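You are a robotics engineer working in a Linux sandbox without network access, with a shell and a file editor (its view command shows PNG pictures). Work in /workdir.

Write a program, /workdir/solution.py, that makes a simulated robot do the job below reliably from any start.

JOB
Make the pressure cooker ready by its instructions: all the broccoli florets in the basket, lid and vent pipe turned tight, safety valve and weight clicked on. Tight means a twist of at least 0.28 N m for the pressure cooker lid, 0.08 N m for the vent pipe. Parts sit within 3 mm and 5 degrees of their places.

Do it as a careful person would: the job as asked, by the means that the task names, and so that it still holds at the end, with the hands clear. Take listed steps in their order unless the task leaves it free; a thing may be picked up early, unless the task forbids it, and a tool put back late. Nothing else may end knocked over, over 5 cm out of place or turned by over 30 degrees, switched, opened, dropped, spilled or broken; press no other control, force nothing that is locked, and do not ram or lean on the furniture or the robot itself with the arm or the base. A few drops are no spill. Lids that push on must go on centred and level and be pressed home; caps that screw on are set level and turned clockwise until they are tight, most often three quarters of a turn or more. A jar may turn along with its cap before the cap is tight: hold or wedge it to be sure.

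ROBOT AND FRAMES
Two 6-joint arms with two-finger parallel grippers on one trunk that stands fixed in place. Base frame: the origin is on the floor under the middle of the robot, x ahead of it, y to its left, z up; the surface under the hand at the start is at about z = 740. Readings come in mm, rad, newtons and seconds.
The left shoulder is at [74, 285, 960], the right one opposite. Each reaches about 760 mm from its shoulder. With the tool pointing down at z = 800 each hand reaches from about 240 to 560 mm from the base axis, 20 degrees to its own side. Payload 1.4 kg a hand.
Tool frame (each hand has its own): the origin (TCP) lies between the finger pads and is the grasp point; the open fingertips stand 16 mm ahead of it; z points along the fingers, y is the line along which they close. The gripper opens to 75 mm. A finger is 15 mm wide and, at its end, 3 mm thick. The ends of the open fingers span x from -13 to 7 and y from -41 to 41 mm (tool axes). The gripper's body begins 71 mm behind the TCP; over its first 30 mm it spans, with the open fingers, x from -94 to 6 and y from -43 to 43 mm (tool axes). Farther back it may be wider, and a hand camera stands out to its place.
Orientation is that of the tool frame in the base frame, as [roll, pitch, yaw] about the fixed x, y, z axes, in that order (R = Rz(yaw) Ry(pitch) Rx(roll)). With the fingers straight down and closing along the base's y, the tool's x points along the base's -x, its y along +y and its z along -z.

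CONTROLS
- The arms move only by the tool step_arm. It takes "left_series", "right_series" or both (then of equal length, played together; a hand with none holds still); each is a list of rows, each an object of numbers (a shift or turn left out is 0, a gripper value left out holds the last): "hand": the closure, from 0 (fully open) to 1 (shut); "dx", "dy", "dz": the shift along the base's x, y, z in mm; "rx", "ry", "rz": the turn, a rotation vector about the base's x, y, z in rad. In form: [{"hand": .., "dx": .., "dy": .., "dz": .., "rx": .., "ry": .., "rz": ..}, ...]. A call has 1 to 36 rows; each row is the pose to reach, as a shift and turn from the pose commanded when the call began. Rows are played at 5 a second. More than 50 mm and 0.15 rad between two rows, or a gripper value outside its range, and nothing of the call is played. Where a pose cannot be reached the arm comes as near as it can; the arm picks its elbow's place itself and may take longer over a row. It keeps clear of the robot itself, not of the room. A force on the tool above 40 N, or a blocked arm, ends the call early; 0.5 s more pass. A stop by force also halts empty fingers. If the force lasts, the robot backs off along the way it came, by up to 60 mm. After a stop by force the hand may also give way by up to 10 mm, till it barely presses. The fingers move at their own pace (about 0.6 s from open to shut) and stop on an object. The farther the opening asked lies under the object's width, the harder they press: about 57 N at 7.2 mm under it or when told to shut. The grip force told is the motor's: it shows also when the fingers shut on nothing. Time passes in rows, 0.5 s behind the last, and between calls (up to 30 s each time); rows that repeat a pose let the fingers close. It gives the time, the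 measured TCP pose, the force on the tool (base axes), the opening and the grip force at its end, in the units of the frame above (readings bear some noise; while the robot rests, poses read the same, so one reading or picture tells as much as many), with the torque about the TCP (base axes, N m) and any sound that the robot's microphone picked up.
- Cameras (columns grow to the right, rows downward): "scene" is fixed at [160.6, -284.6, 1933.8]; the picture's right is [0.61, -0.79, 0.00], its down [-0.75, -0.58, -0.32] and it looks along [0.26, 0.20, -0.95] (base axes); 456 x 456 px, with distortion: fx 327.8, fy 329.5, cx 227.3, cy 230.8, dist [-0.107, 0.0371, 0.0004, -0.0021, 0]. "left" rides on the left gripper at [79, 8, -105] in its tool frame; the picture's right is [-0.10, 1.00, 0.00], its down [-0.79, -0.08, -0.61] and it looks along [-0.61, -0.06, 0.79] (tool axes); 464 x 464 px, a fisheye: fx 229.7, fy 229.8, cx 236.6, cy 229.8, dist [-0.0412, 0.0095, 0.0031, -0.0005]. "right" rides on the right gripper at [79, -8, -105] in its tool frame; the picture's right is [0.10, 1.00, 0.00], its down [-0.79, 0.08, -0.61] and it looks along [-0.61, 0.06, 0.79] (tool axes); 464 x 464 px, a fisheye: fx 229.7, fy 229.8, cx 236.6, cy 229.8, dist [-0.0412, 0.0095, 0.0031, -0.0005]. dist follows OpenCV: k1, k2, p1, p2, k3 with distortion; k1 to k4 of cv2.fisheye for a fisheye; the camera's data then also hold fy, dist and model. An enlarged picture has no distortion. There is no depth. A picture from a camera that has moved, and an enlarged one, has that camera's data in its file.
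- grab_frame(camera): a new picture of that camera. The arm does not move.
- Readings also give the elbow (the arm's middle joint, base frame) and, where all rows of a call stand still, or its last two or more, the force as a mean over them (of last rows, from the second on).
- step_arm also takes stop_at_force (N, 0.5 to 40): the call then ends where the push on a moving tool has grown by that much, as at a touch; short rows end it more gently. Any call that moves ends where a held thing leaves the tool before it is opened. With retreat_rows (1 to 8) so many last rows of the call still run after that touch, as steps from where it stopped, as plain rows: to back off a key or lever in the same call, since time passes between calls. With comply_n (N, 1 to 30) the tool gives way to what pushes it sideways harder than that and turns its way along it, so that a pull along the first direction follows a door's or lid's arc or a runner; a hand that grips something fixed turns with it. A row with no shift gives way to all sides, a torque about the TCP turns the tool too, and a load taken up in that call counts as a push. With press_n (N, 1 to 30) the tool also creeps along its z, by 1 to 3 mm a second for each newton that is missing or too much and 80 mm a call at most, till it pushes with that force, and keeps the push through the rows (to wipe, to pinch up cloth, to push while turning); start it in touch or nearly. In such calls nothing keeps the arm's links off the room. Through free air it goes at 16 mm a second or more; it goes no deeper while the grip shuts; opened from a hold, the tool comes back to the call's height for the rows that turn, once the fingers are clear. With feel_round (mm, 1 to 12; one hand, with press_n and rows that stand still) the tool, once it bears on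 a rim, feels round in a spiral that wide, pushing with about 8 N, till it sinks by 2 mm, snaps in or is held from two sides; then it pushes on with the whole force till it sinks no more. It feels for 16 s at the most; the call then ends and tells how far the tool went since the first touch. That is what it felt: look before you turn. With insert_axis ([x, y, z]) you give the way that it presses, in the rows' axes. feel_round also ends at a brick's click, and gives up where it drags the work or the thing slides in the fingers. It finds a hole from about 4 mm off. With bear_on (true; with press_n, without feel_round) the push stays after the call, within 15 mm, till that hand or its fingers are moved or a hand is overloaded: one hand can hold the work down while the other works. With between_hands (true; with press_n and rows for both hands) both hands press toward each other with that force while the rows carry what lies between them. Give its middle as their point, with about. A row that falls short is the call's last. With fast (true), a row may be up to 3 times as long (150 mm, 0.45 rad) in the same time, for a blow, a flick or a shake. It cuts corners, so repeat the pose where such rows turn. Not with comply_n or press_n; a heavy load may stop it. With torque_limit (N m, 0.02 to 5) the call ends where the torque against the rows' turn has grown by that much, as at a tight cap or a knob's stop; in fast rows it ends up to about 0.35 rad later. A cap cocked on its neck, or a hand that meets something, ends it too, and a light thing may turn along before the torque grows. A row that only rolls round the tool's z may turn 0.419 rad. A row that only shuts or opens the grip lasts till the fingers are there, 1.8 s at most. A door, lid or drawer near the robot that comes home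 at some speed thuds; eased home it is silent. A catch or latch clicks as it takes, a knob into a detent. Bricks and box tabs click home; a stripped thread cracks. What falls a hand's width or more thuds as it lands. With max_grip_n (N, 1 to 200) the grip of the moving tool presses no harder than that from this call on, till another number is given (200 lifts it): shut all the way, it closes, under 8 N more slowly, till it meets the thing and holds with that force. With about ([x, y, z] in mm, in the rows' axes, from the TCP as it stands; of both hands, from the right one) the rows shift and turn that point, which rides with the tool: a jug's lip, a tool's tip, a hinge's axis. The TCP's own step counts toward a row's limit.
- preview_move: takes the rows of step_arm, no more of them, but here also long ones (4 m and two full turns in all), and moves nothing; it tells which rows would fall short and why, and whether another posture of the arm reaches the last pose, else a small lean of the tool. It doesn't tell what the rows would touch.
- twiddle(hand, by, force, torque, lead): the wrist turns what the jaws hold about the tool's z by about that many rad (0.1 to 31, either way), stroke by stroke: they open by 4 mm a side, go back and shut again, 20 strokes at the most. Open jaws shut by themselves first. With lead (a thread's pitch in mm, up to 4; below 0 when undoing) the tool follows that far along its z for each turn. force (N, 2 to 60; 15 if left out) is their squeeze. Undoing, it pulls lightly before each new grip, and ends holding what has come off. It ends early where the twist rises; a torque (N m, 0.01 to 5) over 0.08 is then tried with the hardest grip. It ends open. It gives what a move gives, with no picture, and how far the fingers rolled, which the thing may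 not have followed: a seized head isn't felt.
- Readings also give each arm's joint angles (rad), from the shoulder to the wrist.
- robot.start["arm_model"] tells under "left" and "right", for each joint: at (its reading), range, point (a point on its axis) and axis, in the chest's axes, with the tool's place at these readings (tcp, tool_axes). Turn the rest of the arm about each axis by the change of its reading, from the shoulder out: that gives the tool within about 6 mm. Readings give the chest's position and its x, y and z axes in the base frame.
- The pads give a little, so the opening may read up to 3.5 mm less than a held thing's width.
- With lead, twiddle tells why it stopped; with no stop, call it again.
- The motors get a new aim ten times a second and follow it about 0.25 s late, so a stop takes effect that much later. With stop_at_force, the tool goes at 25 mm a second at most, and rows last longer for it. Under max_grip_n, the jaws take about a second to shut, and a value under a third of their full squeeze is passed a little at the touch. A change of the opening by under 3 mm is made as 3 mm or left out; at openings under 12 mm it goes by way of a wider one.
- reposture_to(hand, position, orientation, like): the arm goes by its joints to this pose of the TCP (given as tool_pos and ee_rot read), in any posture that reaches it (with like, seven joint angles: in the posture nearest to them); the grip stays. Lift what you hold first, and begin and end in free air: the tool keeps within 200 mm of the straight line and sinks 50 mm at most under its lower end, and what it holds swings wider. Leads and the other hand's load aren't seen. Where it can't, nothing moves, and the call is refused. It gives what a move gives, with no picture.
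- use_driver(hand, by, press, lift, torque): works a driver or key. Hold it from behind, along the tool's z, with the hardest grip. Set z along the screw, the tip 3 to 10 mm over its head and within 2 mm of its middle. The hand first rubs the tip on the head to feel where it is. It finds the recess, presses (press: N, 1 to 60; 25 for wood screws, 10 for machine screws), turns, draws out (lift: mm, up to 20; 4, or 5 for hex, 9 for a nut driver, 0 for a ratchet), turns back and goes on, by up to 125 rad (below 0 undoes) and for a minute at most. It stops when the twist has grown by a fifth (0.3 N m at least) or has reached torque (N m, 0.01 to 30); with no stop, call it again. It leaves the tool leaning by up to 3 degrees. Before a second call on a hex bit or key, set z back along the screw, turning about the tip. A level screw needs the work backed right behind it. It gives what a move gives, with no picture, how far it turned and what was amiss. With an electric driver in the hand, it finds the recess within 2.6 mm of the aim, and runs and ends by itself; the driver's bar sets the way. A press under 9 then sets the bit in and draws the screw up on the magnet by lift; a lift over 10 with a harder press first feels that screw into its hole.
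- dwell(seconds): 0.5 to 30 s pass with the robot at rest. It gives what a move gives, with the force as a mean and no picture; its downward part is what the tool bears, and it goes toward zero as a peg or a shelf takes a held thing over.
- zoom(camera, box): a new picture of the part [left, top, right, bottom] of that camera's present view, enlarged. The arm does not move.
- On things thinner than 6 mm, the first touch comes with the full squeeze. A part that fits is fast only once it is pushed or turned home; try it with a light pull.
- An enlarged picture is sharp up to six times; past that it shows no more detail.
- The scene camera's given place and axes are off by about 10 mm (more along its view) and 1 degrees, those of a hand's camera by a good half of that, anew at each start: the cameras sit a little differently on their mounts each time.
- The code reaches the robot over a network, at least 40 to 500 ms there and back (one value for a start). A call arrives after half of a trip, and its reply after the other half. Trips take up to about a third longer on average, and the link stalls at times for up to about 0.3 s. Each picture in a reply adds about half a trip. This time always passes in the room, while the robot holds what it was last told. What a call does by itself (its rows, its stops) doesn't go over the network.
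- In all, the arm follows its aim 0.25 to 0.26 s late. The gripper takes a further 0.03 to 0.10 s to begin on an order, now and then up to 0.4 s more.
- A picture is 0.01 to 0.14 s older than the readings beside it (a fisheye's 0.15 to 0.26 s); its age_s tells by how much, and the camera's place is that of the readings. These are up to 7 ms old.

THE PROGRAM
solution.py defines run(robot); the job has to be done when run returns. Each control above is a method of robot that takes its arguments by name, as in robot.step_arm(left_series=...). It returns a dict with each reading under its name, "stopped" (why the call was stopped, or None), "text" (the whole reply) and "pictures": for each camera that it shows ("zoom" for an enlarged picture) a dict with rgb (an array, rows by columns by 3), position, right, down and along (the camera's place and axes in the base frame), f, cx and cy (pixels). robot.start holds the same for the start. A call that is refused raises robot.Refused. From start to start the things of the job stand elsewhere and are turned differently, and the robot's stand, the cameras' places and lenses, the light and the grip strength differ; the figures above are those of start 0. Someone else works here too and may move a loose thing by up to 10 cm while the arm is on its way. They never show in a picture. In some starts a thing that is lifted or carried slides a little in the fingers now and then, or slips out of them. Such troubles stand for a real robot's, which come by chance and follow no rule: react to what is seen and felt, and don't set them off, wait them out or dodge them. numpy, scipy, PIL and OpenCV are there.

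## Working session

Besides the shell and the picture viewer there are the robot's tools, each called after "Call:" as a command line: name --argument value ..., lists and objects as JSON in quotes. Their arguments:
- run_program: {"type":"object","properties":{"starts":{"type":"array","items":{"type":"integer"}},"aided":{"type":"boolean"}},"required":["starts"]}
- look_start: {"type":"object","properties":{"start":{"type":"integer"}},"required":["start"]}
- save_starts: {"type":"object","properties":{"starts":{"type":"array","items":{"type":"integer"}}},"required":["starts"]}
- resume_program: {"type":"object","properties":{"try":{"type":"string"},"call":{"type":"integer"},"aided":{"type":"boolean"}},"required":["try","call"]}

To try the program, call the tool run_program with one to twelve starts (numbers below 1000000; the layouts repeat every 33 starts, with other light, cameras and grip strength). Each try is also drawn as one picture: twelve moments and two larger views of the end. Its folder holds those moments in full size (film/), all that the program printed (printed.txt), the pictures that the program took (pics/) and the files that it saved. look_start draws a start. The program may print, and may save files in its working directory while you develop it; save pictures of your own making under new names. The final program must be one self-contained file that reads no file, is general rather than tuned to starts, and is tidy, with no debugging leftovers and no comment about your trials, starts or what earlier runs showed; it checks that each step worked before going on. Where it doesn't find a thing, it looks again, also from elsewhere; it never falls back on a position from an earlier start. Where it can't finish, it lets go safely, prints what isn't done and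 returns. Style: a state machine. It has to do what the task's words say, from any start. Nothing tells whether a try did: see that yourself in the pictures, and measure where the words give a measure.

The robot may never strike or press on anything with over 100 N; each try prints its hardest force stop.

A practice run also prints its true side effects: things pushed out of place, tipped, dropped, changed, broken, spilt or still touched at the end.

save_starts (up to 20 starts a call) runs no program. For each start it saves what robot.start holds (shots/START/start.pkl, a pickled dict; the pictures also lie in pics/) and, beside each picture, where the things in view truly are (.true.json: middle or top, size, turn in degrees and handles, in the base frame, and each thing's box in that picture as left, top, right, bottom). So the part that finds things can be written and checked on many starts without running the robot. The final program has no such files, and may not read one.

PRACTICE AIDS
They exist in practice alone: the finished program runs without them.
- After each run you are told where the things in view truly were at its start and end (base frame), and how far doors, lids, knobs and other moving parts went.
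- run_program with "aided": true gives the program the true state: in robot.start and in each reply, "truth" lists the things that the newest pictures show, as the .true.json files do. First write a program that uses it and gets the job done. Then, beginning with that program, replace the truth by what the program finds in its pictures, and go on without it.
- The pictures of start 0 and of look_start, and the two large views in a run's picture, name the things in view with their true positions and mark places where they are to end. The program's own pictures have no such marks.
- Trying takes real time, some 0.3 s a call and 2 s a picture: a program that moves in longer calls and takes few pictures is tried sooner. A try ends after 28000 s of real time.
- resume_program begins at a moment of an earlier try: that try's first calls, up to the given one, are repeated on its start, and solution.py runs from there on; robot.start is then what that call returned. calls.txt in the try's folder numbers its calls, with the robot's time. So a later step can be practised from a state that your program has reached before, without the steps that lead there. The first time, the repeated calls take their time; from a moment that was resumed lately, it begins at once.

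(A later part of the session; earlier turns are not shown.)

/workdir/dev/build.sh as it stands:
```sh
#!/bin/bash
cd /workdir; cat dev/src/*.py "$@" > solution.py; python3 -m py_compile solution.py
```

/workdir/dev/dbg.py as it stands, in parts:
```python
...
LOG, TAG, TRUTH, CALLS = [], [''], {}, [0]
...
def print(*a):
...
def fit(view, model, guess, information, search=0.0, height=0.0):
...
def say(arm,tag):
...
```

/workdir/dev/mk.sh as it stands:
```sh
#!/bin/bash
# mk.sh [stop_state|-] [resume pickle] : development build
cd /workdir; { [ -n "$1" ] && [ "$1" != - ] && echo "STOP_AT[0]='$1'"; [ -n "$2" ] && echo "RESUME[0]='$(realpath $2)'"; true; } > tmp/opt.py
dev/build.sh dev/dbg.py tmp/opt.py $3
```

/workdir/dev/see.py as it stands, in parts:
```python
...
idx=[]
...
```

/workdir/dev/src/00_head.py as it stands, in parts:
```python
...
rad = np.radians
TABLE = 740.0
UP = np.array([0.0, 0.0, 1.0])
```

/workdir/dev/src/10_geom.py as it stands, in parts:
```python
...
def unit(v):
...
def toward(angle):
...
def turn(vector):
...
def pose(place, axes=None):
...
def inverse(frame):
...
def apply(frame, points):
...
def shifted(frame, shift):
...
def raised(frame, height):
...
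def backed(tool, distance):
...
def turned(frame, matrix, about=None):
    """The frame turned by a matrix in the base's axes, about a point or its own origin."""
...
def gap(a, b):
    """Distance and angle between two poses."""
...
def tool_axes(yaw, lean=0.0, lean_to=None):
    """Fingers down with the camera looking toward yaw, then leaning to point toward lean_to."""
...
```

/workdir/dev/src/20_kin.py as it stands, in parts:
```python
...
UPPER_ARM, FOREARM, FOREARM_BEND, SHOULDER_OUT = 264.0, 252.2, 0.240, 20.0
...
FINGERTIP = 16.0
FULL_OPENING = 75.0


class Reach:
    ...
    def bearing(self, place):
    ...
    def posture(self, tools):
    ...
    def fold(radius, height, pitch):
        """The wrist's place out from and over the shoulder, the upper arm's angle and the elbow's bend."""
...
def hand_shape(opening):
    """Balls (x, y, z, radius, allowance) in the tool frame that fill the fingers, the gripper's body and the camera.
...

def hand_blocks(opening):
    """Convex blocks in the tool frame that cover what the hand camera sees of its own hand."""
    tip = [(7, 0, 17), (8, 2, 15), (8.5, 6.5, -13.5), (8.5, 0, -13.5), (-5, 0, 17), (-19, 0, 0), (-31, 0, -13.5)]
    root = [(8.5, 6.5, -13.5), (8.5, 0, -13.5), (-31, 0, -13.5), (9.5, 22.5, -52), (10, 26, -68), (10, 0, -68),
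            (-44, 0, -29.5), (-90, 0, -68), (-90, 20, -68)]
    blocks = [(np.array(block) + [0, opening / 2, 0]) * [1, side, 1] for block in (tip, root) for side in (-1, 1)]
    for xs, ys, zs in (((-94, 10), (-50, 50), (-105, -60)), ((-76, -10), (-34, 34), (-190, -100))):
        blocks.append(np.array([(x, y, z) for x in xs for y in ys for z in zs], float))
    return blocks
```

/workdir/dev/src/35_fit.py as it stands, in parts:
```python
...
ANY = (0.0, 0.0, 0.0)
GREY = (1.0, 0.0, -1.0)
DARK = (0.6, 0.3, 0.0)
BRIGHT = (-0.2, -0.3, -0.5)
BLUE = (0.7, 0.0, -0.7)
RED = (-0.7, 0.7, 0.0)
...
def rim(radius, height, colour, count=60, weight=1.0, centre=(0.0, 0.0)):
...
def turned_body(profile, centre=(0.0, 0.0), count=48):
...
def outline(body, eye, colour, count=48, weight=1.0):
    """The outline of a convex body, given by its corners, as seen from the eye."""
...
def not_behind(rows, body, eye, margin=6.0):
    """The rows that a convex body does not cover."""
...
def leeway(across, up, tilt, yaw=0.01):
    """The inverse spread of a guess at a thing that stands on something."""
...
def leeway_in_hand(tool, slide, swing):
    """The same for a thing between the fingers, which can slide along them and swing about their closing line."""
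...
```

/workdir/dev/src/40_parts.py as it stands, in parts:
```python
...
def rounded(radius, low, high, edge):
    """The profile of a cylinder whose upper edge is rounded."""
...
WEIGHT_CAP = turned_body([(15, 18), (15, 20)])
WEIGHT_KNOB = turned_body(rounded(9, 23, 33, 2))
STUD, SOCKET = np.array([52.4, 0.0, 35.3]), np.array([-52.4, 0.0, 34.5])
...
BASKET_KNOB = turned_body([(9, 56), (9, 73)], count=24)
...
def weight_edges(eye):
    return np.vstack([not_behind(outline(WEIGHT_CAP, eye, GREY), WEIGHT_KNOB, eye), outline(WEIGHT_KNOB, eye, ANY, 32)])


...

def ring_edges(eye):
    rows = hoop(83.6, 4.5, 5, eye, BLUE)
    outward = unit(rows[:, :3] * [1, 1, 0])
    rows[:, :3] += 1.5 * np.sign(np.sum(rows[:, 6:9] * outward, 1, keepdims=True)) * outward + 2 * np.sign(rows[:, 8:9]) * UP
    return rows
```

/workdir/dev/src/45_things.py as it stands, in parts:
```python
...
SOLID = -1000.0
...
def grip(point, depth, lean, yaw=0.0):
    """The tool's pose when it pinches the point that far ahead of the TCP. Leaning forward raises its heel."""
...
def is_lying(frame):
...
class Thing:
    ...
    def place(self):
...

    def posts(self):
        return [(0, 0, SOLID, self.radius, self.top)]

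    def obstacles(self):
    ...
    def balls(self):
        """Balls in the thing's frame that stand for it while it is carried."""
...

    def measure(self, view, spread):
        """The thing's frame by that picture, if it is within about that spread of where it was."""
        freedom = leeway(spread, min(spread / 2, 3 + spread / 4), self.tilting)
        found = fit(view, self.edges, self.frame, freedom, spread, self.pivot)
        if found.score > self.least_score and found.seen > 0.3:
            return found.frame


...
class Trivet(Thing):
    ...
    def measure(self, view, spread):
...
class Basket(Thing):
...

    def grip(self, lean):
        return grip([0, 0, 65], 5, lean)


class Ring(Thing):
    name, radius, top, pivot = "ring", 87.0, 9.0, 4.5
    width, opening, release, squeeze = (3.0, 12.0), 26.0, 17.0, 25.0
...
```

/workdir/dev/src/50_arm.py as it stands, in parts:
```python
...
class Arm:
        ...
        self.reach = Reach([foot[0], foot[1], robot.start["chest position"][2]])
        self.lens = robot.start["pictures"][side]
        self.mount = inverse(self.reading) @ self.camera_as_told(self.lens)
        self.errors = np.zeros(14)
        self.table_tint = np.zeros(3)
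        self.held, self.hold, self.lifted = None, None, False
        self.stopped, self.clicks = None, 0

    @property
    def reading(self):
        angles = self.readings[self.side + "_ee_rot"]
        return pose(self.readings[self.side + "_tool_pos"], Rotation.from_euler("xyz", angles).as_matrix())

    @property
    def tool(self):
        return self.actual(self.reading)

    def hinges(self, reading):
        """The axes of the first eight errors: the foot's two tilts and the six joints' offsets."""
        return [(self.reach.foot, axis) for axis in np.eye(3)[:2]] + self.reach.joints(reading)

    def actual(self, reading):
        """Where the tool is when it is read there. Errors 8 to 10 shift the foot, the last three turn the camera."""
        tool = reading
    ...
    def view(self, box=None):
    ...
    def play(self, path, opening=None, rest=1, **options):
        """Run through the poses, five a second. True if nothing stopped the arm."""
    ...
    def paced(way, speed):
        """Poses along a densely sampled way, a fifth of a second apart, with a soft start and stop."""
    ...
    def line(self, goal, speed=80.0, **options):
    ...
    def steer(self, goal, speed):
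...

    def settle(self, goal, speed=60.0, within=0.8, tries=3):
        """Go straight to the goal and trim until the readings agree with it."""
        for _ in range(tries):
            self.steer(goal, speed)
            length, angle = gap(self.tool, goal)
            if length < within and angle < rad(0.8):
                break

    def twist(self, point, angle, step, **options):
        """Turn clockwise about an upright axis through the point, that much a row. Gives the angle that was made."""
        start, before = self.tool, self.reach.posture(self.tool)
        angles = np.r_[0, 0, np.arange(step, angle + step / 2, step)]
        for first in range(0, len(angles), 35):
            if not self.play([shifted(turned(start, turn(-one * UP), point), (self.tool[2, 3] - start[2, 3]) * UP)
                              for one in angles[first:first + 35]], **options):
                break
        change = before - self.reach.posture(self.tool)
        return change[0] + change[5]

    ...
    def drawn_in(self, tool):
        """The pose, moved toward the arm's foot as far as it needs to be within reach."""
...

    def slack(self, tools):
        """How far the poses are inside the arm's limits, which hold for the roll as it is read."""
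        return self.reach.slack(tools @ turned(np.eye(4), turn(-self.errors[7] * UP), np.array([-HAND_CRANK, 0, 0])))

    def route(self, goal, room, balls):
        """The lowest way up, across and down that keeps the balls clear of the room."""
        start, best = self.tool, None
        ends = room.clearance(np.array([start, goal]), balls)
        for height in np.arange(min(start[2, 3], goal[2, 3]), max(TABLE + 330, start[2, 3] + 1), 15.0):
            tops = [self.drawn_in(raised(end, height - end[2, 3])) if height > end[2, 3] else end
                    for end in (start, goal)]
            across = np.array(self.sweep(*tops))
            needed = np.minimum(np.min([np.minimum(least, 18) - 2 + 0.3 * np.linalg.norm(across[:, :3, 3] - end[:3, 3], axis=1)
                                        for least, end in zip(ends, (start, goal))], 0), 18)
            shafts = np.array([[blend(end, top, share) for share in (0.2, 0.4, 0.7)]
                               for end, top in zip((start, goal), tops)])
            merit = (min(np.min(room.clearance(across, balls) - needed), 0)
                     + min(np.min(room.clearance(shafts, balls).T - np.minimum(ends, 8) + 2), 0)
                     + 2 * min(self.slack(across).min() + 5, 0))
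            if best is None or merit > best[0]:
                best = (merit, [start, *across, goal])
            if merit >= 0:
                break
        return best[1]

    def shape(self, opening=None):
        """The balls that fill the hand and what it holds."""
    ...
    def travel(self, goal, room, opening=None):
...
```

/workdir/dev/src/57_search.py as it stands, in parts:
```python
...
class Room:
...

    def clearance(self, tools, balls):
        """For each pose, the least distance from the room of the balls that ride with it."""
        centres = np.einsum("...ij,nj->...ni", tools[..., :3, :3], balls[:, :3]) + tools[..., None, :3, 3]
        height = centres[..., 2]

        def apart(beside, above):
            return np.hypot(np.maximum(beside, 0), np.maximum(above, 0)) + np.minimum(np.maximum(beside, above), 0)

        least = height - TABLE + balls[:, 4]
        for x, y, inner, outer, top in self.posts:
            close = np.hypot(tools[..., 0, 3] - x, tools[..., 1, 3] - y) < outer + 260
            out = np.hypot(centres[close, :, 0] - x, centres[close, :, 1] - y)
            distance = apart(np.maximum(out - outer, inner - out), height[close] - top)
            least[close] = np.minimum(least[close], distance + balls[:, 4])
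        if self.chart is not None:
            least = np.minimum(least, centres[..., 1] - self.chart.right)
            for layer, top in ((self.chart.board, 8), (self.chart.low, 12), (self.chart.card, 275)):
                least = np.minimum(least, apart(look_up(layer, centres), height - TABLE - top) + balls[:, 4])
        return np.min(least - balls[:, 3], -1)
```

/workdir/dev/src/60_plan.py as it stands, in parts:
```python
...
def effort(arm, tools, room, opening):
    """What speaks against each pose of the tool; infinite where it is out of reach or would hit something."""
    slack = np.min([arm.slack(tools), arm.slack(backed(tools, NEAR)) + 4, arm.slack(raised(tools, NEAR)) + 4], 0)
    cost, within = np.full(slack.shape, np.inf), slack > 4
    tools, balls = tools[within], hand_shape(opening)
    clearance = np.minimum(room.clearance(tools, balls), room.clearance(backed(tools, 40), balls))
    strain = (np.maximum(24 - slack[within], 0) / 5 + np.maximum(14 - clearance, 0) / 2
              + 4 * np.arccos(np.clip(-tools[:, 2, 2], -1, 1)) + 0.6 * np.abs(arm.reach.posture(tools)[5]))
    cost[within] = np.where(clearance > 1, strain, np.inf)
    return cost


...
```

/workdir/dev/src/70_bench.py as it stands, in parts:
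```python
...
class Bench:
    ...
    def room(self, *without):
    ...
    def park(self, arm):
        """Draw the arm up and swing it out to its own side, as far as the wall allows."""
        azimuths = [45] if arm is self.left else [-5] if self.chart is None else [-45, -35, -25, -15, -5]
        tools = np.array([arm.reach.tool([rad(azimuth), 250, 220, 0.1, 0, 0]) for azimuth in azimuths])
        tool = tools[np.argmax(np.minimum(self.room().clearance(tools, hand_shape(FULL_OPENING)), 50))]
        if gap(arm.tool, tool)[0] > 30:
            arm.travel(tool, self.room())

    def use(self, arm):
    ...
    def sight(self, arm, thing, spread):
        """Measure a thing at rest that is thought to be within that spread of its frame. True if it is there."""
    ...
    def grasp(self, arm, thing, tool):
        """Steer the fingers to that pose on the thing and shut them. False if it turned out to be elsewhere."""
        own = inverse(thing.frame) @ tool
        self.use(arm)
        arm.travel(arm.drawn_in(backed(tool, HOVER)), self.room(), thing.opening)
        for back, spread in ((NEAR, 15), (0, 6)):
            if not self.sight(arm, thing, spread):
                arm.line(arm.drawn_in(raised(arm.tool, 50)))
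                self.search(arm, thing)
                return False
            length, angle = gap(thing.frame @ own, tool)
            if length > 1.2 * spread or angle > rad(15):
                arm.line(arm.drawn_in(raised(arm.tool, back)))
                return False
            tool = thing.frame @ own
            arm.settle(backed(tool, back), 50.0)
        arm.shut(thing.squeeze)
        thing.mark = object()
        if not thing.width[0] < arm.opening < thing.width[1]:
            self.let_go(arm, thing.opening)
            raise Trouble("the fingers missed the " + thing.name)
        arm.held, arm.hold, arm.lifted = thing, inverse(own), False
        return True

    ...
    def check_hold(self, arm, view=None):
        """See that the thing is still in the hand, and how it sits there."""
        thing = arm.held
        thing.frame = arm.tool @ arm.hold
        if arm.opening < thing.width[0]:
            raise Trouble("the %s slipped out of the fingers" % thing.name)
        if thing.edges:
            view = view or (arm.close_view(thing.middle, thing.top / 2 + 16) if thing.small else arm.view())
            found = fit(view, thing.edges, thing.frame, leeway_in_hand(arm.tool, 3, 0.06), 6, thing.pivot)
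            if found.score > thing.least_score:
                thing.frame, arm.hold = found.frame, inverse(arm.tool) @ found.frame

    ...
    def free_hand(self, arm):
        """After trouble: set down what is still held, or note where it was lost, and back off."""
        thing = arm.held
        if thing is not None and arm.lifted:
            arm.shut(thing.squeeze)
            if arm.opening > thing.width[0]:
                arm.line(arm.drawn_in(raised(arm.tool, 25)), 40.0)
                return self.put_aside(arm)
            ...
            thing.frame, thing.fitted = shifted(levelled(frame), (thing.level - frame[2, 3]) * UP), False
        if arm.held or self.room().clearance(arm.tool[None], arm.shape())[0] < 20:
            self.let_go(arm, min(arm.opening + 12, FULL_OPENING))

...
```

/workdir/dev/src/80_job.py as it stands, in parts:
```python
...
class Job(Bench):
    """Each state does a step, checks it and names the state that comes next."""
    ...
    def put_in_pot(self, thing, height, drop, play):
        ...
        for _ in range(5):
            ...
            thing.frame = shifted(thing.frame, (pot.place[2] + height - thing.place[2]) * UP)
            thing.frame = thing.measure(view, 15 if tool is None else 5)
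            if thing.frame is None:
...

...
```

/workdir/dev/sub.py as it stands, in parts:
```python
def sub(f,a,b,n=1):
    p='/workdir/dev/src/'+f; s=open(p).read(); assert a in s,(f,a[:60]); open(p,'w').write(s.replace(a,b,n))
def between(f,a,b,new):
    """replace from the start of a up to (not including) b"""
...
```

View /workdir/tmp/a.png

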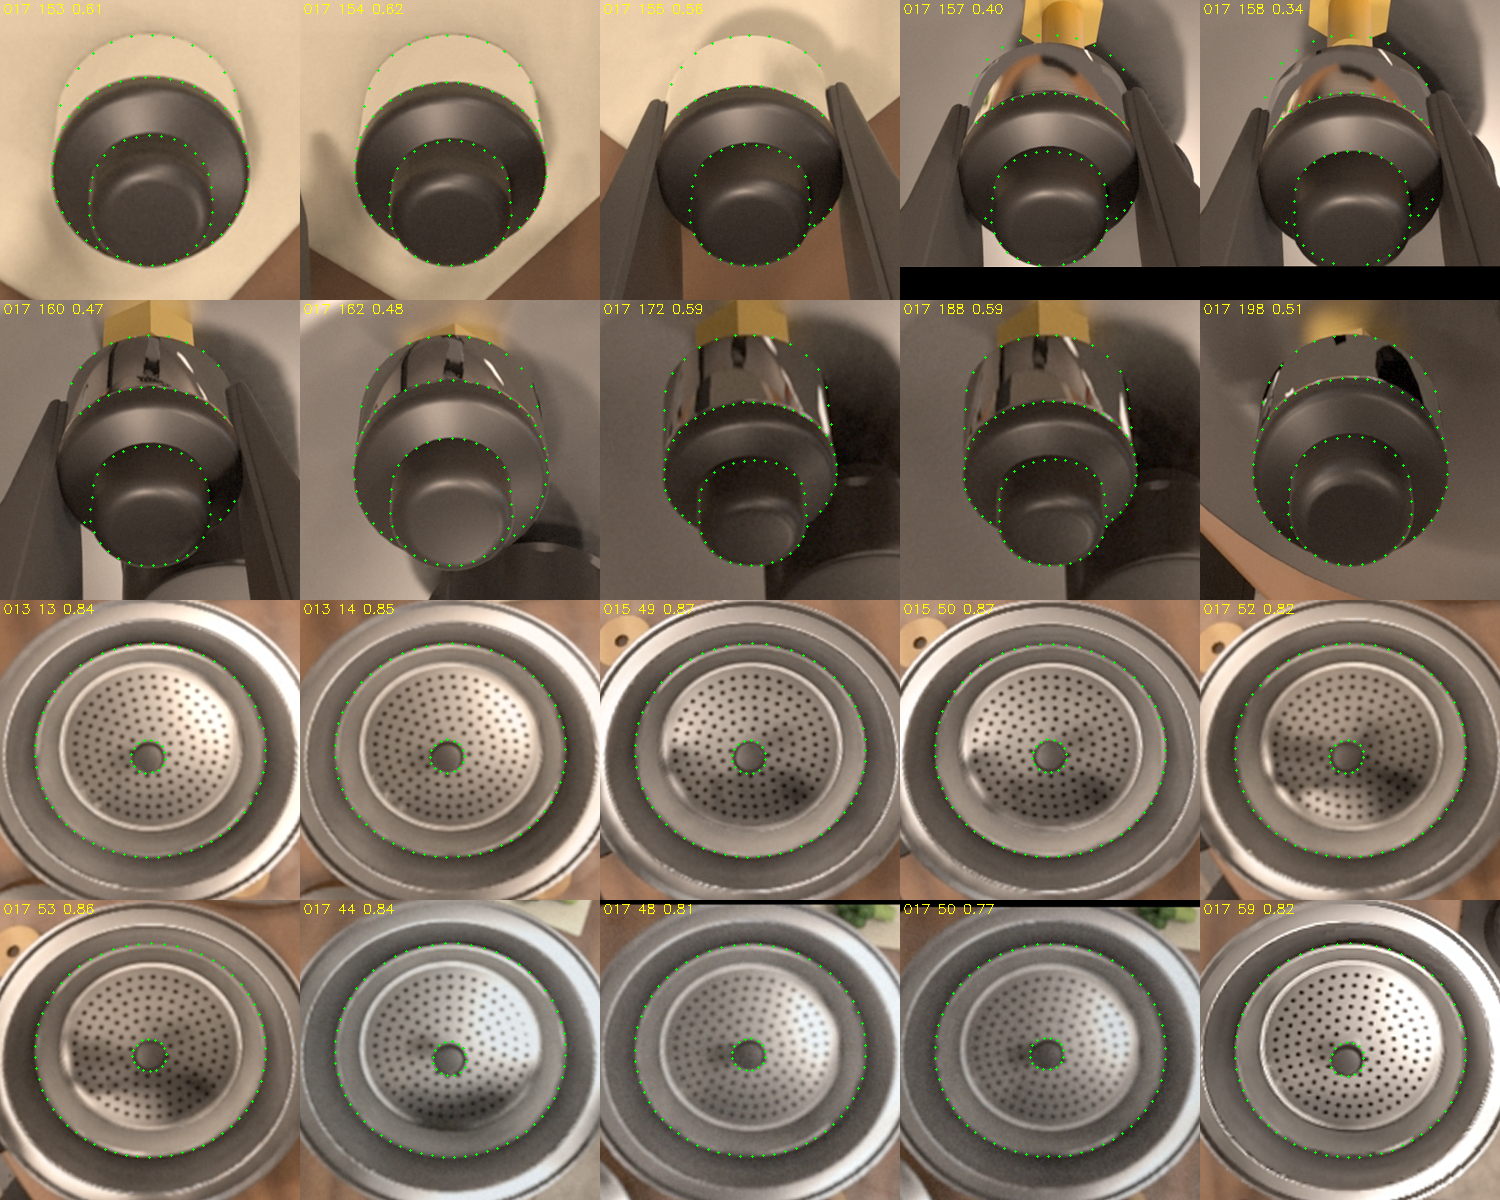

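```bash
cd /workdir && cat dev/sub.py && cat > tmp/ed.py <<'E'
import sys; sys.path.insert(0,'/workdir/dev'); from sub import *
# models
sub('35_fit','DARK = (0.6, 0.3, 0.0)\nBRIGHT = (-0.2, -0.3, -0.5)\n','DARK = (0.6, 0.3, 0.0)\nLIGHT = (-0.33, -0.33, -0.33)\n')
sub('40_parts','WEIGHT_KNOB = turned_body(rounded(9, 23, 33, 2))','WEIGHT_KNOB = turned_body(rounded(9, 25, 33, 2))\nWEIGHT_BODY = turned_body([(14.5, 0), (15, 0.5), (15, 18)])')
sub('40_parts','''    return np.vstack([not_behind(outline(WEIGHT_CAP, eye, GREY), WEIGHT_KNOB, eye), outline(WEIGHT_KNOB, eye, ANY, 32)])
''','''    return np.vstack([not_behind(outline(WEIGHT_CAP, eye, ANY), WEIGHT_KNOB, eye),
                      not_behind(outline(WEIGHT_KNOB, eye, ANY, 40), WEIGHT_CAP, eye, 0),
                      not_behind(outline(WEIGHT_BODY, eye, ANY, weight=0.5), WEIGHT_CAP, eye),
                      outline(WEIGHT_KNOB, eye, ANY, 32, 0.5)])
''')
sub('40_parts','''def ring_edges(eye):''','''def seated_basket_edges(eye):
    return np.vstack([rim(72.4, 40, LIGHT), outline(BASKET_KNOB, eye, DARK, 16)])


def ring_edges(eye):''')
sub('45_things','''    def measure(self, view, spread):
        """The thing's frame by that picture, if it is within about that spread of where it was."""
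        freedom = leeway(spread, min(spread / 2, 3 + spread / 4), self.tilting)
        found = fit(view, self.edges, self.frame, freedom, spread, self.pivot)
        if found.score > self.least_score and found.seen > 0.3:
            return found.frame
''','''    def measure(self, view, spread, model=None):
        """The thing's frame by that picture, if it is within about that spread of where it was."""
        freedom = leeway(spread, min(spread / 2, 3 + spread / 4), self.tilting)
        found = fit(view, model or self.edges, self.frame, freedom, spread, self.pivot)
        if found.score > self.least_score and found.seen > 0.3:
            return found.frame

    def measure_in_pot(self, view, spread):
        return self.measure(view, spread)
''')
sub('45_things','''    def grip(self, lean):
        return grip([0, 0, 65], 5, lean)
''','''    def grip(self, lean):
        return grip([0, 0, 65], 5, lean)

    def measure_in_pot(self, view, spread):
        return self.measure(view, spread, seated_basket_edges)
''')
sub('80_job','thing.frame = thing.measure(view, 15 if tool is None else 5)','thing.frame = thing.measure_in_pot(view, 15 if tool is None else 5)')
# forearm
sub('20_kin','''    def slack(self, tools):''','''    def forearm(self, tools):
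        """The middles of the balls that fill the forearm, from the wrist to the elbow."""
        azimuth, radius, height, pitch, _, _ = self.posture(tools)[..., None]
        out, up, shoulder, _ = self.fold(radius, height, pitch)
        shares = np.linspace(0, 1, len(FOREARM_BALLS))
        out = SHOULDER_OUT + out + shares * (UPPER_ARM * np.sin(shoulder) - out)
        up = up + shares * (UPPER_ARM * np.cos(shoulder) - up)
        return self.foot + np.stack([out * np.cos(azimuth), out * np.sin(azimuth), up], -1)

    def slack(self, tools):''')
sub('20_kin','FULL_OPENING = 75.0\n','FULL_OPENING = 75.0\nFOREARM_BALLS = np.tile([52.0, 0.0], (6, 1))\n')
between('57_search','    def clearance(self, tools, balls):','        def apart(','''    def clearance(self, centres, sizes):
        """For each bunch of balls, with their radii and allowances, the least distance from the room."""
        height, (radii, allowances) = centres[..., 2], sizes.T

''')
s=open('/workdir/dev/src/57_search.py').read()
a=s.index('        least = height - TABLE + balls[:, 4]')
s=s[:a]+s[a:].replace('balls[:, 4]','allowances').replace('balls[:, 3]','radii').replace('tools[..., 0, 3]','centres[..., 0, 0]').replace('tools[..., 1, 3]','centres[..., 0, 1]').replace('outer + 260','outer + 320')
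open('/workdir/dev/src/57_search.py','w').write(s)
sub('50_arm','''    def route(self, goal, room, balls):''','''    def clearance(self, room, tools, balls):
        """For each pose, how far the forearm and the balls that ride with the tool are from the room."""
        centres = np.einsum("...ij,nj->...ni", tools[..., :3, :3], balls[:, :3]) + tools[..., None, :3, 3]
        return np.minimum(room.clearance(centres, balls[:, 3:]), room.clearance(self.reach.forearm(tools), FOREARM_BALLS))

    def route(self, goal, room, balls):''')
sub('50_arm','room.clearance(np.array([start, goal]), balls)','self.clearance(room, np.array([start, goal]), balls)')
sub('50_arm','room.clearance(across, balls)','self.clearance(room, across, balls)')
sub('50_arm','room.clearance(shafts, balls)','self.clearance(room, shafts, balls)')
sub('60_plan','np.minimum(room.clearance(tools, balls), room.clearance(backed(tools, 40), balls))','np.minimum(arm.clearance(room, tools, balls), arm.clearance(room, backed(tools, 40), balls))')
sub('70_bench','self.room().clearance(tools, hand_shape(FULL_OPENING))','arm.clearance(self.room(), tools, hand_shape(FULL_OPENING))')
sub('70_bench','self.room().clearance(arm.tool[None], arm.shape())','arm.clearance(self.room(), arm.tool[None], arm.shape())')
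# settle guard
between('50_arm','    def settle(','    def twist(','''    def settle(self, goal, speed=60.0, within=0.8, tries=3):
        """Go straight to the goal and trim until the readings agree with it, but not against something in the way."""
        for _ in range(tries):
            self.steer(goal, speed)
            length, angle = gap(self.tool, goal)
            if length < within and angle < rad(0.8) or self.force @ unit(self.tool[:3, 3] - goal[:3, 3]) > 8:
                break

''')
# fingertips above the ground
sub('70_bench','''            tool = thing.frame @ own
            arm.settle(backed(tool, back), 50.0)
''','''            tool = thing.frame @ own
            lift = max(thing.bottom + 2.2 - apply(tool, fingertips(thing.opening))[:, 2].min(), 0)
            arm.settle(backed(raised(tool, lift), back), 50.0)
''')
sub('70_bench','arm.held, arm.hold, arm.lifted = thing, inverse(own), False','arm.held, arm.hold, arm.lifted = thing, inverse(raised(tool, lift)) @ thing.frame, False')
sub('45_things','''    def posts(self):
        return [(0, 0, SOLID, self.radius, self.top)]
''','''    @property
    def bottom(self):
        """The height of what it rests on."""
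        return self.place[2] - (self.flank if self.flank and is_lying(self.frame) else 0)

    def posts(self):
        return [(0, 0, SOLID, self.radius, self.top)]
''')
sub('20_kin','def hand_blocks(opening):','''def fingertips(opening):
    """The foremost corners of the fingers in the tool frame."""
    return np.array([(x, side * (opening / 2 + 1), z) for x, z in ((6.8, 16.8), (-4.6, 16.7), (-19, 0)) for side in (-1, 1)])


def hand_blocks(opening):''')
# swing starts in check_hold
sub('70_bench','''            found = fit(view, thing.edges, thing.frame, leeway_in_hand(arm.tool, 3, 0.06), 6, thing.pivot)
''','''            pinch, across = apply(arm.tool, 8 * UP), arm.tool[:3, 1]
            fits = [fit(view, thing.edges, turned(thing.frame, turn(swing * across), pinch),
                        leeway_in_hand(arm.tool, 3, 0.06), 6, thing.pivot) for swing in (0, -0.08, 0.08, -0.2, 0.2)]
            found = max(fits, key=lambda one: one.score - 0.2 * gap(one.frame, thing.frame)[1])
''')
E
python3 tmp/ed.py && grep -n BRIGHT dev/src/*.py; grep -n "seated\|sits\|   #" runs/017_start0/debug.txt | grep -i -e ring -e trivet | cut -c1-170 | head -30
```

```text
def sub(f,a,b,n=1):
    p='/workdir/dev/src/'+f; s=open(p).read(); assert a in s,(f,a[:60]); open(p,'w').write(s.replace(a,b,n))
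def between(f,a,b,new):
    """replace from the start of a up to (not including) b"""
    p='/workdir/dev/src/'+f; s=open(p).read(); i=s.index(a); j=s.index(b,i+1) if b else len(s); open(p,'w').write(s[:i]+new+s[j:])
4:   #20 trivet s0.73 v0.82 at [433.2 214.8 740.2] tilt [-0.1  0.2] d [ 2.4 -1.   0.2] true [430.0, 215.0, 752.0] y-81 t0 err [ 3.1 -0.2  0.7]
5:   #21 trivet s0.66 v0.76 at [431.8 214.1 740. ] tilt [-0.4  0.2] d [-0.6 -0.7  0.2] true [430.0, 215.0, 752.0] y-81 t0 err [ 1.7 -0.9  0.5]
7:   #22 trivet s0.58 v0.63 at [430.7 213.6 767.9] tilt [ 3.5 -1.3] d [ 1.  -0.8 -0.1] true [430.0, 214.0, 779.0] y-82 t4 err [ 1.5 -0.7  1.4]
8:   #23 trivet s0.64 v0.63 at [356.4 547.3 768.1] tilt [ 0.2 -0.2] d [0.9 0.8 0.1] true [354.0, 545.0, 778.0] y-20 t0 err [2.4 2.3 2.6]
32:   #38 trivet s0.73 v0.80 at [356.1 547.4 741.8] tilt [ 0.1 -0.1] d [1.1 1.4 1.8] true [354.0, 544.0, 752.0] y-20 t0 err [2.2 3.4 2.3]
33:   #39 trivet s0.68 v0.76 at [356.3 547.2 741.4] tilt [ 0.5 -0. ] d [0.1 0.  0.2] true [354.0, 544.0, 752.0] y-20 t0 err [2.4 3.2 1.9]
35:   #40 trivet s0.63 v0.63 at [357.3 546.7 768.7] tilt [0.5 0.2] d [ 1.5  0.6 -0.5] true [354.0, 544.0, 779.0] y-19 t0 err [3.4 2.7 2.2]
36:   #41 trivet s0.55 v0.63 at [412.7 229.2 871.3] tilt [-2.1 -0.3] d [ 0.1  0.2 -0.1] true [408.0, 228.0, 883.0] y-67 t2 err [4.2 1.1 0.8]
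38:   #42 trivet s0.58 v0.63 at [416.1 228.5 863.2] tilt [-0.4  0.4] d [-0.3  0.   0.4] true [412.0, 228.0, 874.0] y-67 t1 err [4.  0.6 1.7]
41:   #43 trivet s0.69 v1.00 at [413.5 228.7 744.9] tilt [0.4 0. ] d [-1.7 -0.  -2.1] true [411.0, 228.0, 758.0] y-66 t0 err [ 2.6  0.7 -0.6]
42:   seated trivet [2.8 0.2 2.9] 0.5297866454719915
45:   #44 trivet s0.65 v1.00 at [415.3 228.2 744.2] tilt [0.8 0.1] d [-0.5 -0.6 -2.6] true [413.0, 228.0, 758.0] y-67 t0 err [ 2.4  0.2 -1.3]
46:   seated trivet [ 1.2 -0.6  2.4] 1.097226771415382
103:   #74 ring s0.80 v0.91 at [ 503.2 -371.8  756.8] tilt [0.4 0.4] d [-0.6  0.2  1.8] true [502.0, -374.0, 759.0] y-96 t0 err [1.3 2.3 2.3]
104:   #75 ring s0.79 v0.86 at [ 503.6 -371.1  756. ] tilt [0.2 0.6] d [ 0.1  0.7 -0.1] true [502.0, -374.0, 759.0] y-96 t0 err [1.6 2.9 1.5]
106:   #76 ring s0.81 v0.72 at [ 508.2 -372.6  783.1] tilt [-0.1  0.2] d [ 4.  -1.3  0.4] true [506.0, -376.0, 786.0] y-99 t0 err [2.2 3.4 1.6]
107:   #77 ring s0.83 v0.72 at [517.3 -46.7 766.4] tilt [0.5 0.4] d [-0.1 -0.2  0.2] true [515.0, -51.0, 770.0] y-99 t1 err [2.4 4.3 0.9]
109:   #78 ring s0.79 v0.90 at [516.6 -52.6 738.3] tilt [ 0.4 -0.2] d [-0.4 -4.6 -1.7] true [514.0, -53.0, 744.0] y-99 t0 err [ 2.6  0.4 -1.2]
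110:   #79 ring s0.80 v0.84 at [516.5 -54.1 740.2] tilt [0.2 0.1] d [-0.2 -1.6  1.8] true [514.0, -53.0, 744.0] y-99 t0 err [ 2.5 -1.1  0.7]
112:   #80 ring s0.80 v0.73 at [518.6 -51.  765.1] tilt [0.2 0.2] d [ 3.2  3.4 -0.1] true [516.0, -50.0, 768.0] y-96 t0 err [ 2.6 -0.9  1.6]
113:   #81 ring s0.76 v0.74 at [414.9 226.5 876.3] tilt [ 0.6 -0.3] d [-0.8  0.2 -0.2] true [412.0, 227.0, 879.0] y-143 t0 err [ 3.  -0.5  1.8]
115:   #82 ring s0.76 v0.74 at [414.9 227.9 869.8] tilt [-0.2  0.4] d [ 0.   0.1 -0.1] true [411.0, 227.0, 873.0] y-144 t1 err [3.9 0.9 1.3]
117:   #83 ring s0.76 v0.74 at [415.3 229.1 869.7] tilt [-0.2  0.5] d [-0.1  0.3  0.3] true [411.0, 228.0, 872.0] y-143 t1 err [4.2 1.1 2.2]
120:   #84 ring s0.73 v1.00 at [415.7 228.3 851.5] tilt [-0.8  0.3] d [-0.9 -0.1 -0.1] true [413.0, 227.0, 854.0] y-143 t0 err [2.6 1.3 2. ]
121:   seated ring [ -0.    0.7 109.9] 0.583265189340309Traceback (most recent call last):
  File "/workdir/tmp/ed.py", line 3, in <module>
    sub('35_fit','DARK = (0.6, 0.3, 0.0)\nBRIGHT = (-0.2, -0.3, -0.5)\n','DARK = (0.6, 0.3, 0.0)\nLIGHT = (-0.33, -0.33, -0.33)\n')
    ~~~^^^^^^^^^^^^^^^^^^^^^^^^^^^^^^^^^^^^^^^^^^^^^^^^^^^^^^^^^^^^^^^^^^^^^^^^^^^^^^^^^^^^^^^^^^^^^^^^^^^^^^^^^^^^^^^^^^^^^^^^^^^^
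  File "/workdir/dev/sub.py", line 2, in sub
    p='/workdir/dev/src/'+f; s=open(p).read(); assert a in s,(f,a[:60]); open(p,'w').write(s.replace(a,b,n))
                               ~~~~^^^
FileNotFoundError: [Errno 2] No such file or directory: '/workdir/dev/src/35_fit'
```

```bash
cd /workdir && sed -i "s#p='/workdir/dev/src/'+f;#p='/workdir/dev/src/'+f.removesuffix('.py')+'.py';#" dev/sub.py && sed -i "s/lift = max(thing.bottom + 2.2 - apply/lift = thing.small * max(thing.bottom + 2.2 - apply/" tmp/ed.py && python3 tmp/ed.py && grep -n BRIGHT dev/src/*.py; cat > dev/e7.py <<'E'
def lidtruth(arm):
    arm.view(); t=[t for t in LOG[-1]['truth'] if t['name'].endswith('lid')]
    return (t[0]['centre'],t[0]['yaw'],t[0]['tilt']) if t else None
def _exp(self):
    arm,lid=self.left,self.lid
    self.use(arm)
    for roll,lean,force,r in ((90,58,15,58),(90,58,25,58),(0,48,20,85),(-90,58,25,58)):
        b=arm.reach.bearing(lid.place)
        def at():
            touch=lid.place-r*toward(b)+(26 if r<76 else 17)*UP
            return pose(touch,tool_axes(b+rad(roll),rad(lean),b))@pose(-FINGERTIP*UP)
        tool=at()
        print('try',roll,lean,force,r,'slack',arm.slack(tool),'clear',arm.clearance(self.room(lid),tool[None],hand_shape(0.)))
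        if arm.slack(tool)<0: continue
        arm.travel(arm.drawn_in(raised(tool,55)),self.room(),0.0)
        print('  sight',self.sight(arm,lid,20),lidtruth(arm)); tool=at()
        arm.settle(raised(tool,12),40.0,1.5); arm.line(tool,20.0); say(arm,'touch')
        arm.play([arm.tool]*8,press_n=force,insert_axis=[0,0,-1]); say(arm,'pressed')
        arm.play([arm.tool]*8+arm.paced([arm.tool,shifted(arm.tool,-18*toward(b))],20.0),press_n=force,insert_axis=[0,0,-1]); say(arm,'pulled')
        print('**  after',roll,force,lidtruth(arm))
        arm.line(arm.drawn_in(raised(arm.tool,55)),50.0)
        print('  sight',self.sight(arm,lid,25),lidtruth(arm))
    raise SystemExit
Job.clear_way=_exp
E
dev/mk.sh - "" dev/e7.py && echo ok
```

```text
ok
```

Call:
run_program --starts '[11]' --aided true

```text
start 11: the program ran to its end; ended at 156 s after 84 calls; force stops 0; side effects: none; picture: runs/018_start11/film.png
truly, at the start (base frame, mm): pressure cooker pot middle [620.0, 60.0, 797.0], turned -90.0 degrees; steamer trivet middle [554.0, 275.0, 752.0], turned -93.0 degrees; steamer basket middle [474.0, -146.0, 777.0], turned -90.0 degrees; broccoli floret middle [430.0, 135.0, 768.0], turned -90.0 degrees; broccoli floret middle [430.0, 60.0, 769.0], turned -90.0 degrees; broccoli floret middle [430.0, -15.0, 768.0], turned -90.0 degrees; sealing ring middle [653.0, -333.0, 759.0], turned -84.0 degrees; pressure cooker lid middle [790.0, 476.0, 769.0], turned 52.0 degrees; safety valve middle [513.0, 461.0, 750.0], turned 28.0 degrees; vent pipe middle [445.0, -260.0, 748.0], turned 116.0 degrees; pressure weight middle [456.0, -341.0, 756.0], turned -167.0 degrees; valve holder middle [460.0, 410.0, 744.0], turned -90.0 degrees
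truly, at the end (base frame, mm): pressure cooker pot middle [620.0, 60.0, 797.0], turned -90.0 degrees; steamer trivet middle [554.0, 275.0, 752.0], turned -93.0 degrees; steamer basket middle [474.0, -146.0, 777.0], turned -90.0 degrees; broccoli floret middle [430.0, 135.0, 768.0], turned -90.0 degrees; broccoli floret middle [430.0, 60.0, 769.0], turned -90.0 degrees; broccoli floret middle [430.0, -15.0, 768.0], turned -90.0 degrees; sealing ring middle [653.0, -333.0, 759.0], turned -84.0 degrees; pressure cooker lid middle [835.0, 485.0, 769.0], turned 52.0 degrees; vent pipe middle [445.0, -260.0, 748.0], turned 116.0 degrees; pressure weight middle [456.0, -341.0, 756.0], turned -167.0 degrees; valve holder middle [460.0, 410.0, 744.0], turned -90.0 degrees
**  after 90 15 ([793.0, 476.0, 769.0], 52.0, 0)
**  after 90 25 ([801.0, 477.0, 769.0], 52.0, 0)
**  after 0 20 ([835.0, 485.0, 769.0], 52.0, 0)
**  after -90 25 ([835.0, 485.0, 769.0], 52.0, 0)
```

```bash
cd /workdir; cut -c1-200 runs/018_start11/debug.txt; python3 dev/see.py 018 20:26
```

```text
== look_around call 0 cpu 0
try 90 58 15 58 slack 35.76024297838338 clear [29.3]
  sight True ([790.0, 476.0, 769.0], 52.0, 0)
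   touch z 777.5 [738.3 459. ] F [-4.5 -2.3  2.2] T [ 50. -40.  20.] roll 87 open 0.0
   pressed z 771.7 [755.4 462.8] F [-4.2  0.   8.1] T [ 100. -100.   90.] roll 88 open 0.0
   pulled z 762.7 [750.6 462.9] F [-5. -1. 14.] T [ 190. -160.  100.] roll 89 open 0.0
**  after 90 15 ([793.0, 476.0, 769.0], 52.0, 0)
  sight True ([792.0, 476.0, 769.0], 52.0, 0)
try 90 58 25 58 slack 31.236457086970574 clear [28.7]
  sight True ([792.0, 476.0, 769.0], 52.0, 0)
   touch z 777.3 [739.1 456.1] F [-0.6  0.5  0.1] T [-20.  10.   0.] roll 88 open 0.0
   pressed z 770.4 [760.3 461.3] F [-4.3 -1.1 10.7] T [ 110. -110.   40.] roll 89 open 0.0
   pulled z 760.9 [760.7 463.3] F [-5.7 -2.2 21. ] T [340. 540. 210.] roll 91 open 0.0
**  after 90 25 ([801.0, 477.0, 769.0], 52.0, 0)
  sight True ([800.0, 477.0, 769.0], 52.0, 0)
try 0 48 20 85 slack 2.4126503069945215 clear [11.7]
  sight True ([799.0, 477.0, 769.0], 52.0, 0)
   touch z 782.4 [720.9 455. ] F [-0.9 -0.3  6.3] T [20.  0. 30.] roll -0 open 0.0
   pressed z 777.6 [741.3 459.8] F [-11.1  -1.9  16.9] T [  60. -120.   10.] roll -0 open 0.0
   pulled z 765.3 [738.7 459. ] F [ 6.8  1.  19.8] T [-500. 2650.  100.] roll -0 open 0.0
**  after 0 20 ([835.0, 485.0, 769.0], 52.0, 0)
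  sight False ([835.0, 485.0, 769.0], 52.0, 0)
try -90 58 25 58 slack 28.753699338054844 clear [36.7]
  sight True ([835.0, 485.0, 769.0], 52.0, 0)
   ~~ ['left hand out of reach, approached as far as the arm can: row 9 (row 9: the arm is stretched; short by 10.0 mm and 0.0 rad)']
   ~~ ['left hand out of reach, approached as far as the arm can: row 2 (row 2: the arm is stretched; short by 9.0 mm and 0.0 rad)']
   ~~ ['left hand out of reach, approached as far as the arm can: row 1 (row 1: the arm is stretched; short by 3.0 mm and 0.0 rad)']
   ~~ ['left hand out of reach, approached as far as the arm can: row 3 (row 3: the arm is stretched; short by 5.0 mm and 0.0 rad)']
   touch z 790.9 [773.5 461.9] F [ 0.9  0.4 -0.2] T [40. 20. 60.] roll -87 open 0.0
   ~~ ['left hand out of reach, approached as far as the arm can: row 3 (row 3: the arm is stretched; short by 0.0 mm and 0.0 rad)']
   pressed z 783.4 [775.1 462.4] F [0.2 0.5 2.9] T [ -30. -100.  -10.] roll -87 open 0.0
   ~~ ['left hand out of reach, approached as far as the arm can: row 2 (row 2: the arm is stretched; short by 0.0 mm and 0.0 rad)']
   pulled z 783.6 [777.5 462.6] F [-0.1  0.8  3.1] T [-10. -70. -30.] roll -87 open 0.0
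**  after -90 25 ([835.0, 485.0, 769.0], 52.0, 0)
  sight True ([835.0, 485.0, 769.0], 52.0, 0)
```

View /workdir/tmp/a.png

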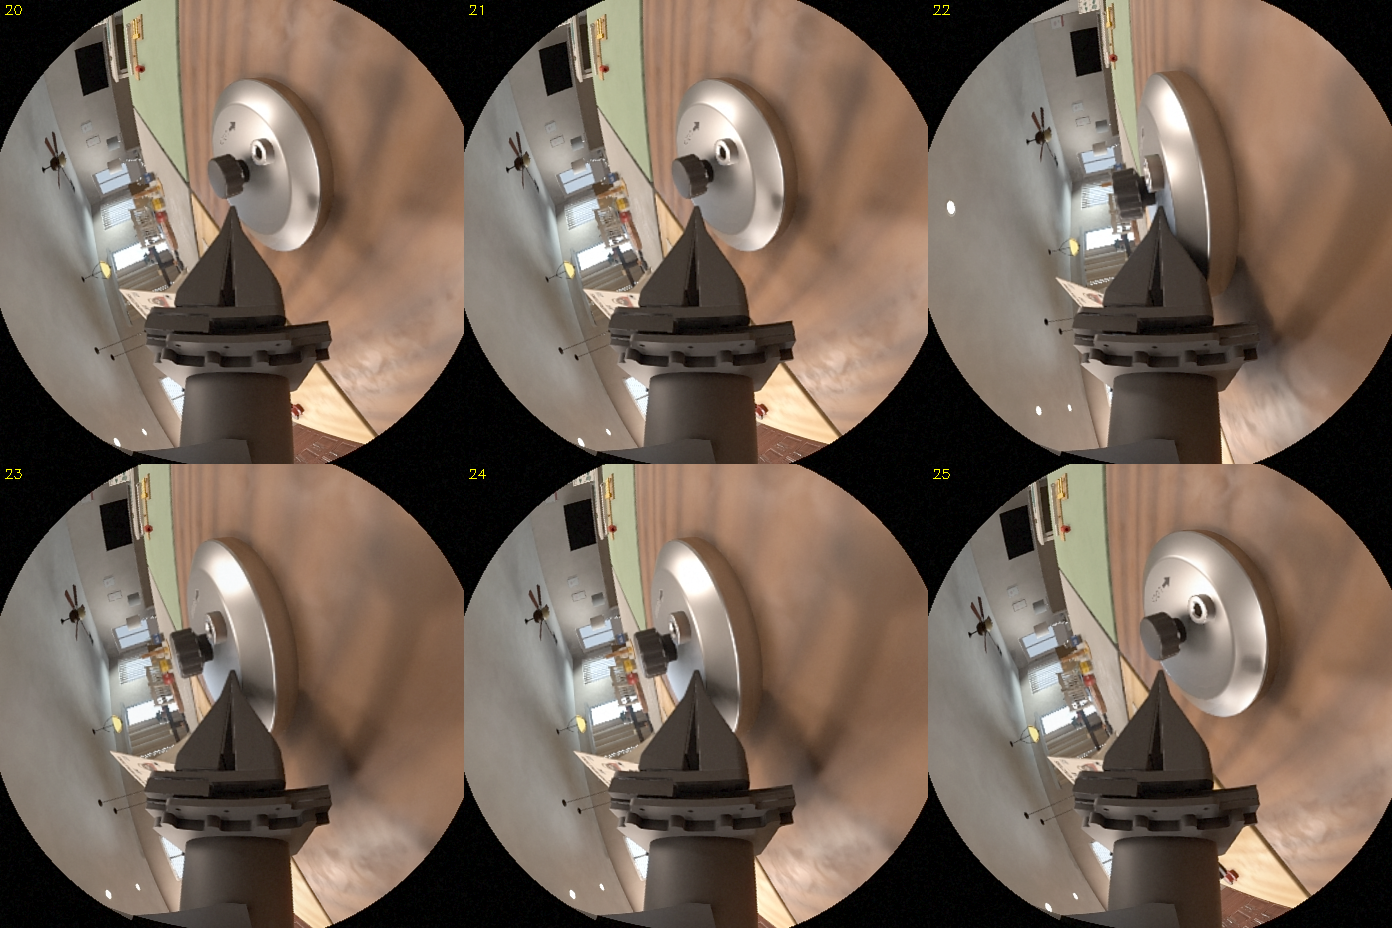

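```bash
cd /workdir; cat > dev/e7.py <<'E'
def lidtruth(arm):
    arm.view(); t=[t for t in LOG[-1]['truth'] if t['name'].endswith('lid')]
    return (t[0]['centre'],t[0]['yaw'],t[0]['tilt']) if t else None
def _exp(self):
    arm,lid=self.left,self.lid; TAG[0]='x'
    self.use(arm)
    for roll,lean,force,r in ((90,55,10,45),(90,55,20,45),(0,48,12,45),(0,45,20,45),(-90,45,20,45)):
        b=arm.reach.bearing(lid.place)
        def at():
            touch=lid.place-r*toward(b)+(26 if r<76 else 17)*UP
            return pose(touch,tool_axes(b+rad(roll),rad(lean),b))@pose(-FINGERTIP*UP)
        tool=at()
        print('try',roll,lean,force,r,'slack',arm.slack(tool),'clear',arm.clearance(self.room(lid),tool[None],hand_shape(0.)))
        if arm.slack(tool)<0: continue
        arm.travel(arm.drawn_in(raised(tool,55)),self.room(),0.0)
        print('  sight',self.sight(arm,lid,20),lidtruth(arm)); tool=at()
        arm.settle(raised(tool,12),40.0,1.5); arm.line(tool,20.0); say(arm,'touch')
        for _ in range(8):
            if arm.force[2]>force: break
            arm.line(raised(arm.tool,-3),20.0); say(arm,'pressed')
        arm.line(shifted(arm.tool,-20*toward(b)),15.0); say(arm,'pulled')
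        print('**  after',roll,force,lidtruth(arm))
        arm.line(arm.drawn_in(raised(arm.tool,65)),50.0)
        print('  sight',self.sight(arm,lid,25),lidtruth(arm))
    raise SystemExit
Job.clear_way=_exp
E
dev/mk.sh - "" dev/e7.py && echo ok
```

```text
ok
```

Call:
run_program --starts '[11]' --aided true

```text
start 11: the program ran to its end; ended at 126 s after 72 calls; force stops 0; side effects: none; picture: runs/019_start11/film.png
truly, at the start (base frame, mm): pressure cooker pot middle [620.0, 60.0, 797.0], turned -90.0 degrees; steamer trivet middle [554.0, 275.0, 752.0], turned -93.0 degrees; steamer basket middle [474.0, -146.0, 777.0], turned -90.0 degrees; broccoli floret middle [430.0, 135.0, 768.0], turned -90.0 degrees; broccoli floret middle [430.0, 60.0, 769.0], turned -90.0 degrees; broccoli floret middle [430.0, -15.0, 768.0], turned -90.0 degrees; sealing ring middle [653.0, -333.0, 759.0], turned -84.0 degrees; pressure cooker lid middle [790.0, 476.0, 769.0], turned 52.0 degrees; safety valve middle [513.0, 461.0, 750.0], turned 28.0 degrees; vent pipe middle [445.0, -260.0, 748.0], turned 116.0 degrees; pressure weight middle [456.0, -341.0, 756.0], turned -167.0 degrees; valve holder middle [460.0, 410.0, 744.0], turned -90.0 degrees
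truly, at the end (base frame, mm): pressure cooker pot middle [620.0, 60.0, 797.0], turned -90.0 degrees; steamer trivet middle [554.0, 275.0, 752.0], turned -93.0 degrees; steamer basket middle [474.0, -146.0, 777.0], turned -90.0 degrees; broccoli floret middle [430.0, 135.0, 768.0], turned -90.0 degrees; broccoli floret middle [430.0, 60.0, 769.0], turned -90.0 degrees; broccoli floret middle [430.0, -15.0, 768.0], turned -90.0 degrees; sealing ring middle [653.0, -333.0, 759.0], turned -84.0 degrees; pressure cooker lid middle [788.0, 475.0, 769.0], turned 52.0 degrees; safety valve middle [513.0, 461.0, 750.0], turned 28.0 degrees; vent pipe middle [445.0, -260.0, 748.0], turned 116.0 degrees; pressure weight middle [456.0, -341.0, 756.0], turned -167.0 degrees; valve holder middle [460.0, 410.0, 744.0], turned -90.0 degrees
**  after 90 10 ([790.0, 476.0, 769.0], 52.0, 0)
**  after 90 20 ([788.0, 476.0, 769.0], 52.0, 0)
```

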